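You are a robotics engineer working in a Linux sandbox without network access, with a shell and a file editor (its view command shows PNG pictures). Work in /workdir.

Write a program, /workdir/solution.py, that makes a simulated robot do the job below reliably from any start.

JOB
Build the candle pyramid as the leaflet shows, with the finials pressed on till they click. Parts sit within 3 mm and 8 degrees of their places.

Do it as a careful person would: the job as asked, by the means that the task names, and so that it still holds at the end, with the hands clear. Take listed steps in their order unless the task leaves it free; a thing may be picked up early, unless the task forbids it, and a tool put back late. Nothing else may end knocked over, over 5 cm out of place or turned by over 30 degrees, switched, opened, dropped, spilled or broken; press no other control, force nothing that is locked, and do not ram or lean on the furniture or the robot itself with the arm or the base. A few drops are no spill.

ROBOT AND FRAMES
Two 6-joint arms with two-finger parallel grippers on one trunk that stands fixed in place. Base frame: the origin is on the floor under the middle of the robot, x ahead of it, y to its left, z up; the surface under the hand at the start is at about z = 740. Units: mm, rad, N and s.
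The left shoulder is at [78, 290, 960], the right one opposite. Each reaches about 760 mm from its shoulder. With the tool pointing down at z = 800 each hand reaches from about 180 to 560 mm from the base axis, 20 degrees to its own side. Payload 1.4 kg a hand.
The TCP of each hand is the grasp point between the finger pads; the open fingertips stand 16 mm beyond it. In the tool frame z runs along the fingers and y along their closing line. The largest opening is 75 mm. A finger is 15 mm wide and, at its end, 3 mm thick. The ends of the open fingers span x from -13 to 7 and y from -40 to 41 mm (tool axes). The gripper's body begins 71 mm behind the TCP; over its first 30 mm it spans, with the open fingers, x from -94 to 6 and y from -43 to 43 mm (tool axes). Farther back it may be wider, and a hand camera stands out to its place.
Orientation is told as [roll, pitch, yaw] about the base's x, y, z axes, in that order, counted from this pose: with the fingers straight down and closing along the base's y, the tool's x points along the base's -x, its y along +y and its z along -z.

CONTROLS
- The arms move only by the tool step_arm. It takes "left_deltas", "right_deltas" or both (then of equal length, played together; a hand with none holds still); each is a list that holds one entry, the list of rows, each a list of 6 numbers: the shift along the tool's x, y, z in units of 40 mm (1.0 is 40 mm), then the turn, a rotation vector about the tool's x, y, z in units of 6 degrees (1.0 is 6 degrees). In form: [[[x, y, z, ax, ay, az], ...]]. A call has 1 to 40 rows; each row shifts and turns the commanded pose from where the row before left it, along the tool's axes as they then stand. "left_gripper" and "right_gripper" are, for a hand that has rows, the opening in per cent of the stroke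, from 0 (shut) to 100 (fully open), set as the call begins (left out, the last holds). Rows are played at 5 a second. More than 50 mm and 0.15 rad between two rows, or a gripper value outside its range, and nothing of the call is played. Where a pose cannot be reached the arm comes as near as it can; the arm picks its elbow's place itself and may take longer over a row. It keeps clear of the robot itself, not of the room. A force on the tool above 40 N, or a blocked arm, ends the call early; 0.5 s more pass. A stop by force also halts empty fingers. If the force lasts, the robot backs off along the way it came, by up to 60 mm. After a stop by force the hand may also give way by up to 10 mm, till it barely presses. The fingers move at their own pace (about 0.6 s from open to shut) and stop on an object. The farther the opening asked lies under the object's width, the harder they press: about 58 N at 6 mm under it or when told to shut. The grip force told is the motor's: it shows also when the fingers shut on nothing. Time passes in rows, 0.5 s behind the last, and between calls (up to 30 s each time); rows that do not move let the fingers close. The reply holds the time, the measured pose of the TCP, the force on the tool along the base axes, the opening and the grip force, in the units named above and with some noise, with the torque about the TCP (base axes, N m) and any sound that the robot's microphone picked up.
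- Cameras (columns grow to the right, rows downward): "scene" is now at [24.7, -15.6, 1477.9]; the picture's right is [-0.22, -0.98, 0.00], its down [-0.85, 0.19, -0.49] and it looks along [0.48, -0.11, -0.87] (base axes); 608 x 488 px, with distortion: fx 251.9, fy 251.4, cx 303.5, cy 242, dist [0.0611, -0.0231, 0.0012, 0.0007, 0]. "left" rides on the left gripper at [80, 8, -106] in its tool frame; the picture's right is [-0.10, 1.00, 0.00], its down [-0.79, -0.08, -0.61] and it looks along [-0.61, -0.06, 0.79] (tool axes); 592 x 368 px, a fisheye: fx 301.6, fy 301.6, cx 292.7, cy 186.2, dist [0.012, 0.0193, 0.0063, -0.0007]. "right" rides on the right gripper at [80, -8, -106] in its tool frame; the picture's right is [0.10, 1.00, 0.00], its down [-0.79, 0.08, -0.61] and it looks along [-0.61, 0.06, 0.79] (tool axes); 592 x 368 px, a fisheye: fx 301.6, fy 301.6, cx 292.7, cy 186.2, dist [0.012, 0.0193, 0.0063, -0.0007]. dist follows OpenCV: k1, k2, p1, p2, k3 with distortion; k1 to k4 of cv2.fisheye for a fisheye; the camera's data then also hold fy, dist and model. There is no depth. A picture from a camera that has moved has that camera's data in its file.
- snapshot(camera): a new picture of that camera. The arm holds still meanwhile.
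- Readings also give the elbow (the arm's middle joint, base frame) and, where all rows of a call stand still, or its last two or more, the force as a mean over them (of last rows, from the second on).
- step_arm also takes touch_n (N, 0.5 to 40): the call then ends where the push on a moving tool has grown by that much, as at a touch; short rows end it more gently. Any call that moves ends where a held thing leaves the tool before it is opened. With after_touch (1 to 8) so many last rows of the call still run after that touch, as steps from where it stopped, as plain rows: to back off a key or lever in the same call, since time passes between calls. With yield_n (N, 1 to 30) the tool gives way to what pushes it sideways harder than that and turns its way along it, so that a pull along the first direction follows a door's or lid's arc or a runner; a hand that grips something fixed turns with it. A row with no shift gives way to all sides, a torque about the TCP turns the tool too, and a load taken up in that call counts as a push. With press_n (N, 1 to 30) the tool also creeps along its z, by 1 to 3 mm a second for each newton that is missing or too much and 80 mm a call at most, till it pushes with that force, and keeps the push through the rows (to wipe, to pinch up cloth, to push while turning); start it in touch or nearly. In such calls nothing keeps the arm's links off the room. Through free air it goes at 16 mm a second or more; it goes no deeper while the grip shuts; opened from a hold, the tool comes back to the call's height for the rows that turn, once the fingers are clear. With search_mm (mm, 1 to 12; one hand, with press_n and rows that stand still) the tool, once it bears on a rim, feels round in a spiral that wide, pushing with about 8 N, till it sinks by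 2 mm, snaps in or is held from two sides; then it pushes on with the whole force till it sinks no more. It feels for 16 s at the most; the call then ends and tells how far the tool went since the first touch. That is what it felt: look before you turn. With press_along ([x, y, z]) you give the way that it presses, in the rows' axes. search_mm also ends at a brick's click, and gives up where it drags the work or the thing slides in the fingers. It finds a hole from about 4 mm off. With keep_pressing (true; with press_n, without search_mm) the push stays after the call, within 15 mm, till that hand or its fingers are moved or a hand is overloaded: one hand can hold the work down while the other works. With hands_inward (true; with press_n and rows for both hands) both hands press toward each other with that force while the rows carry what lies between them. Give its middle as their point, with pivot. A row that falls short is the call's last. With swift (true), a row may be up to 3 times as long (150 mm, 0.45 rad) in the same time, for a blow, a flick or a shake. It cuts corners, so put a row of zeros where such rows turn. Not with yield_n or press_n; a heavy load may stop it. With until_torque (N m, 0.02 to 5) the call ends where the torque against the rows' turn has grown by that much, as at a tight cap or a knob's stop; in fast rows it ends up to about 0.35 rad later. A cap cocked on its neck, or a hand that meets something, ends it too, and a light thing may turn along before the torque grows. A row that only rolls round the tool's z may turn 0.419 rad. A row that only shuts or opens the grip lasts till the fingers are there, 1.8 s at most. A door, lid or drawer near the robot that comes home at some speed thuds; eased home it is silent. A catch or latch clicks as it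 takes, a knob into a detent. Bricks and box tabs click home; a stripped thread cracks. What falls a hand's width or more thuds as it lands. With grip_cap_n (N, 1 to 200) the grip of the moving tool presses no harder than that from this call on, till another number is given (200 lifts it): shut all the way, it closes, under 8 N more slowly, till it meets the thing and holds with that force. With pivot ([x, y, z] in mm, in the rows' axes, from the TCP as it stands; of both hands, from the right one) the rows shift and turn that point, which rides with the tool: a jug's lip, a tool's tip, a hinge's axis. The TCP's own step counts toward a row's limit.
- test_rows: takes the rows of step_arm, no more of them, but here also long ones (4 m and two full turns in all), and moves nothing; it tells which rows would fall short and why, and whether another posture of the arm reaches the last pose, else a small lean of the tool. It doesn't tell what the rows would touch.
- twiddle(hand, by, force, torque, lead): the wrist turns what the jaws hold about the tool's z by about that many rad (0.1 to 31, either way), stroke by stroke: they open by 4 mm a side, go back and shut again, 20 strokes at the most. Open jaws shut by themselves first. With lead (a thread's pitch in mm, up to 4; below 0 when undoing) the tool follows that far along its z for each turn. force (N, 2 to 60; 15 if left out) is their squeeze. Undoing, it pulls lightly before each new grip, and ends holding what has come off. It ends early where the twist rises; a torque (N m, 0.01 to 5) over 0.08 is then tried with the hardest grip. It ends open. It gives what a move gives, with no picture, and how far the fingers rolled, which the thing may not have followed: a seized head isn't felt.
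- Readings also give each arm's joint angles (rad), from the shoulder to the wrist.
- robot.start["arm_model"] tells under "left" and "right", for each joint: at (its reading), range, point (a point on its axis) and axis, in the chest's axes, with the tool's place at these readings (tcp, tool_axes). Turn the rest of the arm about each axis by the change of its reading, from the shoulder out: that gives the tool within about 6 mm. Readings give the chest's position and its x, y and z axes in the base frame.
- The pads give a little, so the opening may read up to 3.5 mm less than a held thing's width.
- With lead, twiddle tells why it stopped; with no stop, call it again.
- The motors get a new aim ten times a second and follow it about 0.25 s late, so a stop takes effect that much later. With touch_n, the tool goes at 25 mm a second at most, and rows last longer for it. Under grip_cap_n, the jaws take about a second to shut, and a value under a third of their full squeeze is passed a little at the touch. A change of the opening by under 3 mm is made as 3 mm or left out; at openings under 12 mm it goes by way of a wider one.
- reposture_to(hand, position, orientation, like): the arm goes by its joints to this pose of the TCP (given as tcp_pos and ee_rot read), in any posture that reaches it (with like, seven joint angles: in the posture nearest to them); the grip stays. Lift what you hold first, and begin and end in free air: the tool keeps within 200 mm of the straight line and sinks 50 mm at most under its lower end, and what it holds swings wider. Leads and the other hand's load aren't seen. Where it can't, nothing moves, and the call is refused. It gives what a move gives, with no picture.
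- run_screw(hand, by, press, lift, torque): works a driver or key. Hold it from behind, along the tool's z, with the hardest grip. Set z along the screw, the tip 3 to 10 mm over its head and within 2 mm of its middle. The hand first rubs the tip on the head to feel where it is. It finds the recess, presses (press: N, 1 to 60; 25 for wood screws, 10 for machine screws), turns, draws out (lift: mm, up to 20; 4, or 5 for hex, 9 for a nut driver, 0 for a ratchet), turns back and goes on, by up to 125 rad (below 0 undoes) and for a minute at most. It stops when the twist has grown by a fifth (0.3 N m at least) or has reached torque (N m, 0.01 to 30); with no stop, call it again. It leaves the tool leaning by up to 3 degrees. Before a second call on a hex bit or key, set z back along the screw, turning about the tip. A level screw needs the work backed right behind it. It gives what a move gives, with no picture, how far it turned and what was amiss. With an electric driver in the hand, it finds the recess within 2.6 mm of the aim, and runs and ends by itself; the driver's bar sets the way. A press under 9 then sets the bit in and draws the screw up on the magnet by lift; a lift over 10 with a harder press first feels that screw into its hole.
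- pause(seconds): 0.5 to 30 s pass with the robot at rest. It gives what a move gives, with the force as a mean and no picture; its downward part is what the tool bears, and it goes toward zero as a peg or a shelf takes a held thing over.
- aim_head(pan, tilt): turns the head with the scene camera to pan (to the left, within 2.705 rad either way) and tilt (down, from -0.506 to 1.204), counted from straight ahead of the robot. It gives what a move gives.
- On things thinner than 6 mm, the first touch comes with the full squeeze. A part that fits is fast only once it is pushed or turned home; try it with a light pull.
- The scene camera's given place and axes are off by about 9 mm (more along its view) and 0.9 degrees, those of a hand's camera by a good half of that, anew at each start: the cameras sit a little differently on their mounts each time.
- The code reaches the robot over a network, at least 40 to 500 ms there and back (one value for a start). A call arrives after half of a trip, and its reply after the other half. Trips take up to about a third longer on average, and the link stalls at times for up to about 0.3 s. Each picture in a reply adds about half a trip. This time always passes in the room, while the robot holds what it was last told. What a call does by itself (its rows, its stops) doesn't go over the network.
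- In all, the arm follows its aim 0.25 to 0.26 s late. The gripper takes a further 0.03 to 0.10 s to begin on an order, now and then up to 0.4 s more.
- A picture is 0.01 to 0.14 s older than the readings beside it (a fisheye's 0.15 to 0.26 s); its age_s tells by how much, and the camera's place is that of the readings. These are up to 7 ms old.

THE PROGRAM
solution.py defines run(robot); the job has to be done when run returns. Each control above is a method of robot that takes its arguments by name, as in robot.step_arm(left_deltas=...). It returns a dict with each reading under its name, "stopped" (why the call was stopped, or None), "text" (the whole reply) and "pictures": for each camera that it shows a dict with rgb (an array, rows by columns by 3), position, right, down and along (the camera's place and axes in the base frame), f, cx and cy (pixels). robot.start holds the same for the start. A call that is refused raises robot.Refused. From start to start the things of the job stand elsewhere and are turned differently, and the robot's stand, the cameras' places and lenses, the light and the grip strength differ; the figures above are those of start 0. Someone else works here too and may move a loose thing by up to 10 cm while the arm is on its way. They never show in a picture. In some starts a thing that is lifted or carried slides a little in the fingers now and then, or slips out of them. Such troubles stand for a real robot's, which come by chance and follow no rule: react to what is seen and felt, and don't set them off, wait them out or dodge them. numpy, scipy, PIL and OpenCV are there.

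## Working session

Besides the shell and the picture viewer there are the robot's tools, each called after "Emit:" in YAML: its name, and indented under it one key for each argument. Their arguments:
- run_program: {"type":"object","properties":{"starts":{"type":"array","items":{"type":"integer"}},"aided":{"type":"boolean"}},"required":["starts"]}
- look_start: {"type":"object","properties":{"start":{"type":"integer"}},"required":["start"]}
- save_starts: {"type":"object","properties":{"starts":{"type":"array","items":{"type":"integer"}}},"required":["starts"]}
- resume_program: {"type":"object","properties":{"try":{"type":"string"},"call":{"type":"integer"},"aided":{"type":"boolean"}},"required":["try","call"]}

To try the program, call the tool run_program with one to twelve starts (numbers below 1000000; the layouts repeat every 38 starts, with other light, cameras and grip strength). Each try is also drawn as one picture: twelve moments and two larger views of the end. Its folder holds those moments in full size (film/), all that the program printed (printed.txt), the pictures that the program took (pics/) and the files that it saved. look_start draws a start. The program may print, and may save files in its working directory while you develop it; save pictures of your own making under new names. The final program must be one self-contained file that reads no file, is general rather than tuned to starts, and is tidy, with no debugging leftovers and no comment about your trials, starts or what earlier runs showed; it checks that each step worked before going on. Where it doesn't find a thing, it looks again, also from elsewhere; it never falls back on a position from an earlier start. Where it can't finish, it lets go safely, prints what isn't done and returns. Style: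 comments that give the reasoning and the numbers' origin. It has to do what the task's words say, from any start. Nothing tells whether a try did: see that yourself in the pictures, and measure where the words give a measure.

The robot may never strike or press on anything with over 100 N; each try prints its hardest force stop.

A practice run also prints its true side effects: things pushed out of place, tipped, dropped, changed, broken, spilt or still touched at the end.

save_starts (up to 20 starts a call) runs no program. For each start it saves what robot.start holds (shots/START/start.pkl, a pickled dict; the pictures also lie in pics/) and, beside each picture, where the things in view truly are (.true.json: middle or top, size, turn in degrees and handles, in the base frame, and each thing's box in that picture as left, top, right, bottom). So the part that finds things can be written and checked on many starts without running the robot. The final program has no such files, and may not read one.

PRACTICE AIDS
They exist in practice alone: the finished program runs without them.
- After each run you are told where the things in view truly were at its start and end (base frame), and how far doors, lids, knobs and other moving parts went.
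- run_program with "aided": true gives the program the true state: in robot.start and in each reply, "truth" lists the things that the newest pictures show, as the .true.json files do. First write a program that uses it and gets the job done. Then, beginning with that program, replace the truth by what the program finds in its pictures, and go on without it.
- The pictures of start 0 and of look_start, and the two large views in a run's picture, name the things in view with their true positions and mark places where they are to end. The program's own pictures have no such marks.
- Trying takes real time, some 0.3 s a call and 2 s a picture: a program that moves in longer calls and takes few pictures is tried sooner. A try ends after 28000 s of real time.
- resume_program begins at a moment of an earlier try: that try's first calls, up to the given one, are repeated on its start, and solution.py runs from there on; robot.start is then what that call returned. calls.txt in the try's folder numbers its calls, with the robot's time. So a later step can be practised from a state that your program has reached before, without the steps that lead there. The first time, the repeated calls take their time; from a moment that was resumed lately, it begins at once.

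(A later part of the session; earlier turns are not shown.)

```bash
cd /workdir && cat src/p6*.py; for f in src/p*.py; do awk -v f=$f 'length>125 && !/#DEV$/{print f":"NR": "length}' $f; done | tr '\n' ' '
```

```text
# ---------------------------------------------------------------- room to move

def hand_points(opening):
    """Points on a hand's surface in its tool frame, closest together at the fingertips."""
    return np.vstack([FINGER_POINTS * [1, side, 1] + [0, side * opening / 2, 0] for side in (-1, 1)] + [BODY_POINTS])


FINGER_POINTS = np.vstack([solid.skin(spacing) for solid, spacing in zip(FINGERS[1].solids, (4, 8, 13, 13))])
BODY_POINTS = np.vstack([solid.skin(15.0) for solid in PALM.solids + WRIST.solids])
BALL = unit(np.array([corner for corner in itertools.product((-1, 0, 1), repeat=3) if any(corner)]))


def link_points(arm, angles, radius=42):
    """Points on the forearm, the wrist and the motor that stands out from it, as balls along them."""
    angles = angles + arm.calibration.zeros
    elbow, wrist, sideways = np.moveaxis(skeleton(angles), -2, 0)
    motor = sideways - 55 * (turn_z(angles[..., 0]) @ turn_y(slopes(angles)[..., 2]))[..., 0]
    centres = np.stack([wrist + (elbow - wrist) * share for share in np.linspace(0, 1, 6)] + [sideways, motor], -2)
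    return (centres[..., None, :] + radius * BALL).reshape(*angles.shape[:-1], 8 * len(BALL), 3) + arm.calibration.root


class Relief:
    """The heights of all that stands on the bench, on a grid of 1 mm, widened by a range of margins.

    Hands come and go from straight above, so the room under an overhang is of no use to them.
    """
    CORNER, CELLS = np.array([0, -700]), (1000, 1460)
    MARGINS = np.array([0, 1, 2, 3, 4, 6, 8, 11, 15, 20, 26])

    def __init__(self, things, clutter):
        first = ((self.CORNER - GRID[0, 0, :2]) / GRID_STEP)
        cells = [np.clip(np.round(first[k] + np.arange(self.CELLS[k]) / GRID_STEP), 0, GRID.shape[k] - 1) for k in (0, 1)]
        heights = np.int16(clutter[np.ix_(*(index.astype(int) for index in cells))])
        heights[:PLATE_FRONT - 6] = PLATE_TOP - TABLE
        for thing in things + [Thing(PEDESTAL, frame([60, y, TABLE]), FIXED) for y in (-300, 300)]:
            for points in thing.shape.skins:
                self.raise_under(heights, moved(thing.pose, points) - [*self.CORNER, TABLE])
        layers = [heights]
        for step in np.diff(self.MARGINS):
            disc = np.hypot(*np.mgrid[-step:step + 1, -step:step + 1]) < step + 0.2 + 0.3 * (len(layers) % 2)
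            layers.append(cv2.dilate(layers[-1], np.uint8(disc)))
        self.layers = np.stack(layers)

    @staticmethod
    def raise_under(heights, points):
        low = np.maximum(points[:, :2].min(0) - 1, 0).astype(int)
        window = heights[low[0]:max(int(points[:, 0].max()) + 2, 0), low[1]:max(int(points[:, 1].max()) + 2, 0)]
        solid, corners = np.zeros_like(window), np.int32(np.round(points[:, :2] - low))[:, ::-1]
        for height in np.unique(np.round(points[:, 2])) if window.size else ():
            cv2.fillConvexPoly(solid, cv2.convexHull(corners[points[:, 2] >= height - 1]), float(height))
        np.maximum(window, solid, out=window)

    def gaps(self, points, sideways=0.0, below=0.0):
        """For each list of points, the least level distance to anything, less the allowances."""
        x, y = (np.clip(points[..., k] + (0.5 - self.CORNER[k]), 0, self.CELLS[k] - 1).astype(np.int32) for k in (0, 1))
        height = points[..., 2] - TABLE - below
        near = height < self.layers[-1][x, y]
        gaps = np.full(near.shape, 40.0, np.float32)
        gaps[near] = np.r_[-1, self.MARGINS][(height[near] >= self.layers[:, x[near], y[near]]).sum(0)]
        return (gaps - sideways).min(-1)

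    def hides(self, points, eyes):
        """For each point and eye, whether anything stands between them."""
        return self.gaps(np.linspace(points, eyes, 20, axis=-2)[..., 2:, :]) < 0

    def hand_gaps(self, poses, points):
        # The farther from the TCP, the less exactly the hand's shape and place are known.
        allowance = np.clip(np.linalg.norm(points, axis=1) / 20 - 1.5, 0, 5)
        return self.gaps(moved(np.float32(poses), np.float32(points)), allowance, 1.2 + allowance)


def arm_points(arm, angles, radius=42):
    """Points all over an arm, with what it holds, at one or many sets of joint angles."""
    points = hand_points(arm.opening)[::2]
    if arm.held:
        points = np.r_[points, moved(arm.held.local, arm.held.shape.skin[::len(arm.held.shape.skin) // 250 + 1])]
    return np.concatenate([moved(arm.pose_at(angles), points), link_points(arm, angles, radius)], -2)


def ascent(arm, angles, relief, steps=30):
    """Joint angles that lift the tool in steps of 10 mm.

    It goes straight up at first and while the elbow is well bent. After that it draws back as
    well, or the shoulder alone lifts it, whichever has more room.
    """
    path = [angles]
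    for step in range(steps):
        here = path[-1]
        shifts = 10 * UP - np.array([[0], [4], [8]]) * level(here[0])
        ways = np.r_[arm.angles_at(shifted(arm.pose_at(here), shifts)), [here - [0, 0.02, 0, 0, 0, 0]]]
        straightening = (min(here[2], KINK + 0.65) - ways[:, 2]).clip(0) * (step > 2)
        costs = np.array([0, 0.3, 0.6, 1]) + 30 * straightening + 100 * (arm.leeway(ways) < min(arm.leeway(here), 0.04) - 1e-6)
        if costs.argmin() > 0:
            costs += 10 / relief.gaps(arm_points(arm, ways)).clip(0.5, 20)
        path.append(ways[costs.argmin()])


def over_the_top(arm, goal, relief):
    """The way up from where the arm is and the way down to the goal, high enough to cross between."""
    def clear(angles):
        return relief.gaps(arm_points(arm, angles), below=25.0) >= 20

    ways = [ascent(arm, arm.angles, relief), ascent(arm, goal, relief)]
    heights, ends = [arm.pose_at(way)[:, 2, 3] for way in ways], [np.argmax(clear(way)) for way in ways]
    while max(ends) < len(ways[0]):
        up, down = ways[0][:ends[0] + 1], ways[1][ends[1]::-1]
        across = between(up[-1], down[0], strides(up[-1], down[0], 20, 0.1))
        if clear(across).all():
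            return up, across, down
        ends[int(heights[1][ends[1]] < heights[0][ends[0]])] += 1
    raise Trouble(f"the {arm.name} arm has no free way")


def distance_between(arm, path, other, drop=0.0):
    """How near the arm comes along the path to the other one, also if that is lowered by the drop.

    The links count as thicker here, since the robot stops well before they would meet.
    """
    points = arm_points(other, other.angles_at(shifted(other.pose, np.unique([0, -drop / 2, -drop])[:, None] * UP)), 52)
    return cKDTree(np.vstack(points)).query(arm_points(arm, path, 52)[..., ::2, :], distance_upper_bound=100)[0].min()


# ---------------------------------------------------------------- grasps

SPINS = frame(rotation=turn_z(np.arange(0, 360, 10) * DEG))
PICK_ROOM, RELEASE_ROOM = 11.0, 7.0     # how much wider than the part the fingers open
HOVER = 48.0    # over a grasp; the fingertips then clear a pillar's top by 13


class Grasps:
    """The ways to hold a part across its axis, as tool poses in the part's frame.

    Each site gives the height over the foot where the pads end, and the part's width there.
    The fingers are at one of the leans (degrees) from the axis, which they cross at one of the
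    depths beyond the TCP. A keyed part has holes to line up, so its spin in the hand matters.
    """
    PAD = np.array([(6.8, 0, 16), (-4.2, 0, 16), (6.8, 0, 4), (-15, 0, 4)])

    def __init__(self, shape, sites, depths, leans, keyed=False, by_ends=False):
        rows = []
        for (rank, (height, width)), depth, lean in itertools.product(enumerate(sites), depths, leans):
            pose = frame(rotation=attitude(0, lean * DEG)) @ frame(-depth * UP)
            crossing = (height - moved(pose, self.PAD)[:, 2].min()) * UP
            if shape.distance(moved(shifted(pose, crossing), hand_points(width + 3))).min() > 0.3:
                # A small forward lean gives the hand's camera its best view. At -37 degrees it sees
                # the part end on, and cannot tell how far off it is. A deep grip holds best.
                cost = min(((lean - 20) / 60) ** 2, 2) + 12 * np.exp(-((lean + 37) / 14) ** 2) + (depth / 12) ** 4
                rows.append((shifted(pose, crossing), crossing, width, cost + 3 * rank))
        for side, height, lean in itertools.product((-90, 90), (2, 3.5), range(-30, 51, 20)) if by_ends else ():
            # Between foot and tip, to get a lying part out from where its sides cannot be reached.
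            pose = frame(rotation=attitude(side * DEG, lean * DEG)) @ frame([-1.3, 0, -12])
            pose = shifted(pose, (height - moved(pose, self.PAD)[:, 2].min()) * UP)
            rows.append((inverse(shape.rests()[1]) @ pose, shape.middle, shape.height, 5 + height / 2))
        self.poses, self.crossings, self.widths, self.costs = map(np.array, zip(*rows))
        self.keyed = keyed


STEEP, ANY_LEAN = range(-20, 70, 5), range(-120, 121, 10)
GRASPS = {
    CUP: Grasps(CUP, [(2.5, 20.5)], [9], STEEP),
    BAR: Grasps(BAR, [(8, 45)], [9], STEEP),
    TURNTABLE: Grasps(TURNTABLE, [(11, 18)], [7], STEEP, keyed=True),
    CROWN: Grasps(CROWN, [(11.5, 32)], [7], STEEP, keyed=True),
    WHEEL: Grasps(WHEEL, [(28.5, 18)], [7], STEEP),
    TREE: Grasps(TREE, [(15, 21), (24, 18), (35, 13)], [6, 10, 12], [*range(-150, -20, 15), *STEEP, *range(70, 151, 10)]),
    PILLAR: Grasps(PILLAR, [(104, 18), (46, 18)], [4, 11], ANY_LEAN),
    CANDLE: Grasps(CANDLE, [(40, 14)], [4, 12], ANY_LEAN),
    FINIAL: Grasps(FINIAL, [(2.5, 18)], [7, 11, 13], range(-145, 146, 10), by_ends=True),
    SHAFT: Grasps(SHAFT, [(130, 16)], [5, 11.5], ANY_LEAN),
}


def body_gaps(arm, angles, points):
    """How far a hand stays from the robot's body as the readings have it, since the robot refuses to go nearer."""
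    # Besides the hand itself it keeps two balls clear, one round the fingertips and one round their roots.
    points, radii = np.r_[points, [(0, 0, 10), (-44, 0, -30)]], np.r_[np.zeros(len(points)), 17, 45]
    x, y, z = np.moveaxis(moved(shifted(tool_pose(angles), [60, 300 * arm.side, 960]), points), -1, 0)
    plate = x - PLATE_FRONT, z - PLATE_TOP - 15
    pedestal = np.hypot(x - 60, np.abs(y) - 300) - PEDESTAL.radius, z - TABLE - PEDESTAL.height
    return (np.linalg.norm(np.clip([plate, pedestal], 0, None), axis=1).min(0) - radii).min(-1)


def pose_costs(arm, poses, relief, opening, lift=HOVER, reserve=1):
    """How awkward each tool pose is to come down to; infinite where it is out of reach or has no room.

    A plan keeps a reserve of both, since a part never sits in the fingers quite as planned.
    """
    angles = arm.angles_at(np.array([poses, shifted(poses, lift * UP)]))
    # A nearly straight elbow has little reach left for corrections, and makes them coarse.
    spare, angles = arm.leeway(angles - [0, 0, 0.08, 0, 0, 0]).min(0), angles[0]
    left, gaps, points = np.flatnonzero(spare > 0.02 + 0.04 * reserve), np.zeros(len(poses)), hand_points(opening)
    for some in (points[ConvexHull(points).vertices], points[::6], points):
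        for batch in np.array_split(left, len(left) * len(some) // 200000 + 1):
            gaps[batch] = relief.hand_gaps(shifted(poses[batch], 2.5 * (1 - reserve) * UP), some)
            if (poses[batch, 0, 3] < 380).any():    # aims lead by 5 to 10 mm
                gaps[batch] = np.minimum(gaps[batch], (body_gaps(arm, angles[batch], some) - 10) / 3)
        left = left[gaps[left] >= reserve]
    costs = np.full(len(poses), np.inf)
    costs[left] = (8 / gaps[left].clip(0.5, 15) + 0.15 / spare[left].clip(None, 0.5) + 0.25 * (angles[left, 4:] ** 2).sum(1)
                   + (0.9 / (angles[left, 2] - KINK).clip(0.45, 1.2)) ** 4 - 0.3)
    costs[left[relief.gaps(link_points(arm, angles[left]), 8, 8) < 0]] = np.inf
    return costs


class Holds:
    """All grasps of a part at one pose, with their costs.

    The axes of the costs are: arm, grasp, choices that are free again at the next pose, and
    the spin in the hand that a keyed part keeps. A lying part may be taken a little askew,
    since the closing fingers turn it straight.
    """

    def __init__(self, arms, thing, relief, room=PICK_ROOM, lift=HOVER, picking=True):
        grasps, pose = GRASPS[thing.shape], thing.pose
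        choices = [(0, room)] + [(0, 6)] * picking + [(k * 15, room + abs(k) * 6) for k in (-1, 1, -2, 2) if picking and tilt_of(pose) > 1]
        skews, rooms = np.array(choices).T[..., None]
        spins = SPINS[::18] if thing.shape is BAR else SPINS[np.abs((pose @ SPINS)[:, 2, 1]) < 0.4]
        crossings = moved(pose, grasps.crossings)[:, None, None]
        tools = frame(crossings, turn_z(skews * DEG)) @ shifted(pose @ spins @ grasps.poses[:, None, None], -crossings)
        widths = grasps.widths[:, None, None]
        openings = np.broadcast_to(widths + rooms, tools.shape[:3])
        own = grasps.costs[:, None, None] / 2 + (skews * widths / 270) ** 2 + 3 * (rooms < room) + 25 * tools[..., 2, 1] ** 2
        costs = np.array([own] * len(arms))
        for (arm, each), opening in itertools.product(zip(arms, costs), np.unique(openings)):
            each[openings == opening] += pose_costs(arm, tools[openings == opening], relief, opening, lift)
        for (arm, each), (height, cost) in itertools.product(zip(arms, costs), [(lift, 4), (0, 1.5)] * picking):
            # Without a view of the part, the grasp has only the survey to go by.
            free = each < np.inf
            eyes = (tools[free] @ arm.mount)[:, :3, 3] + height * UP
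            each[free] += cost * relief.hides(np.broadcast_to(crossings, (*free.shape, 3))[free], eyes)
        axes = (len(tools), -1, len(SPINS) // 4) if grasps.keyed else (len(tools), -1, 1)
        self.tools, self.openings = tools.reshape(*axes, 4, 4), openings.reshape(axes)
        self.costs = costs.reshape(len(arms), *axes)
        self.least = self.costs.min(2, keepdims=True)


def viewpoints(arm, target):
    """Joint angles that show the target in the part of the hand's picture that the fingers leave free."""
    heading, dip, distance, aside, below = np.array(list(itertools.product(
        np.arange(0, 360, 15) * DEG, np.array([12, 25, 40, 55, 70]) * DEG, (185, 225, 280, 350, 430),
        np.array([-25, 0, 25]) * DEG, np.array([16, 25]) * DEG))).T
    sight = attitude(heading, np.pi / 2 - dip)
    rotation = sight @ turn_x(aside) @ turn_y(below)
    angles = arm.angles_at(frame(target - sight[:, :, 2] * distance[:, None] - rotation @ arm.mount[:3, 3], rotation))
    return angles[arm.leeway(angles) > 0.08]


src/p3_vision.py:295: 128 src/p3_vision.py:343: 133 src/p3_vision.py:347: 129 src/p4_arm.py:212: 129 src/p5_survey.py:191: 130 src/p5_survey.py:256: 130 src/p5_survey.py:309: 130 src/p5_survey.py:323: 126 src/p5_survey.py:338: 129 src/p6_plan.py:92: 127 src/p6_plan.py:216: 139 src/p7_hands.py:129: 127 src/p7_hands.py:192: 131 src/p7_hands.py:243: 126 src/p7_hands.py:267: 126 src/p7_hands.py:280: 127 src/p7_hands.py:305: 127 src/p8_job.py:180: 132 src/p8_job.py:207: 126 src/p8_job.py:240: 126 src/p8_job.py:296: 126 src/p8_job.py:335: 135 src/p8_job.py:361: 148 src/p8_job.py:362: 144 src/p8_job.py:364: 146 src/p8_job.py:376: 128 src/p8_job.py:423: 131 src/p8_job.py:425: 132 src/p8_job.py:477: 129 
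```

```bash
cd /workdir && cp solution.py tmp/final_before_wrap.py && for f in src/p*.py; do awk -v f=${f:4:2} 'length>120 && !/#DEV$/{s=$0; sub(/^ +/,"",s); print f":"NR":"length": "substr(s,1,42)}' $f; done; which black autopep8 yapf ruff pyflakes flake8 2>/dev/null
```

```text
p2:200:125: BASE = Shape("base", [Lathe("walnut", [(0,
p2:204:123: TURNTABLE = Shape("turntable", [Lathe("map
p2:244:122: WRIST = Shape("wrist", [box("hand", (-97, 
p2:245:122: box("hand", (74, 100), (-21, 21), (-131, -
p3:209:121: inside = sample(self.tints, (self.pixels +
p3:295:128: GRID = np.stack(np.meshgrid(np.arange(120,
p3:343:133: scores.append(sum(np.float32(weight) * np.
p3:344:124: -cell, (0, 1)) for cell, (z, colour, weigh
p3:347:129: return [(best[i, j], shifted(poses[which[i
p4:168:123: return self.calibration.angles(frame(pose[
p4:211:122: length = np.linalg.norm(twist_of(inverse(t
p4:212:129: self.aim = end + (start - end) * min(lengt
p4:280:124: heights = moved(tool_pose(goal + self.cali
p4:288:123: shares = np.cumsum([1] * int(max(np.linalg
p5:191:130: behind = [(0, frame(base.place + [x, y, 0]
p5:223:125: quality, pose = max([(quality, pose)] + [s
p5:241:123: trials = [double(whole, SEATED, whole.pose
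p5:243:125: merits = [sum((fit.quality - 0.3) * fit.co
p5:250:125: """The loosely standing parts of the pyram
p5:256:130: qualities = {part: quality(part) for shape
p5:309:130: outer, inner = other.shape.distance(moved(
p5:310:123: if (inner < 0).mean() > 0.3 or other.shape
p5:323:126: slack = sigmas(max(5, shape.reach / 10), 3
p5:337:124: rests = rests + [shape.resting(60 * DEG, r
p5:338:129: return [frame(middle, turn_z(spin * DEG)) 
p6:32:122: cells = [np.clip(np.round(first[k] + np.ar
p6:92:127: costs = np.array([0, 0.3, 0.6, 1]) + 30 * 
p6:166:122: TREE: Grasps(TREE, [(15, 21), (24, 18), (3
p6:200:124: costs[left] = (8 / gaps[left].clip(0.5, 15
p6:216:139: choices = [(0, room)] + [(0, 6)] * picking
p6:223:125: own = grasps.costs[:, None, None] / 2 + (s
p7:129:127: qualities = np.array([[fits[view, thing].q
p7:192:131: trials = [self.try_pose(part.shape, guess,
p7:203:123: """Grips the part with the tool at that po
p7:241:122: """Lifts the held part. The shaft can bind
p7:243:126: sleeves = [Seat(SHAFT, rack, inverse(rack.
p7:263:123: """Brings the other hand to where it best 
p7:267:126: angles = np.vstack([some[relief.gaps(arm_p
p7:279:122: near = [np.vstack([moved(thing.pose, thing
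p7:280:127: near = [points[np.argsort(np.linalg.norm(p
p7:302:121: """Brings the held part into the seat, but
p7:305:127: mouths = [mouth for mouth in seat.mouths i
p7:341:121: arm.settle(shifted(seat.tool(part, mouth),
p8:156:124: for spot, heading, lean in itertools.produ
p8:180:132: parts = [part for shape in (FINIAL, TREE, 
p8:194:121: base, small = group[0], sorted((part for p
p8:196:125: at_best = {part: np.clip(self.pick_cost(pa
p8:207:126: shifts = [np.zeros(3)] + [length * level(w
p8:219:125: lambda way, limit: self.pick_cost(part, se
p8:230:125: [turntable, *trees], trees, [np.zeros(3)],
p8:239:125: tools, openings = np.reshape([each.tools f
p8:240:126: moves = [(1 + np.linalg.norm(shift) / 70 +
p8:281:122: return self.relief([*without, *(thing for 
p8:296:126: """Brings parts of later steps out from wh
p8:335:135: costs = np.max([pose_costs(arm, shifted(to
p8:361:148: min(self.pick_cost(Thing(FINIAL, frame(spo
p8:362:144: for spin in (0, 45, 90, 135)]) for length 
p8:364:146: pose = frame(spot - (FINIAL.reach + 11) * 
p8:376:128: if stuck and seat.shape in TIGHT and np.hy
p8:416:122: for spot in self.free_spots(relief, min(sh
p8:423:131: inside, room, headroom = (GRID_STEP * ndim
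p8:425:132: stretch = [(np.abs(np.linalg.norm((GRID - 
p8:426:123: merits, spots = np.where(room > radius, ro
p8:477:129: part.hang(None, seat.pose, sigmas(1, 2.5, 
```

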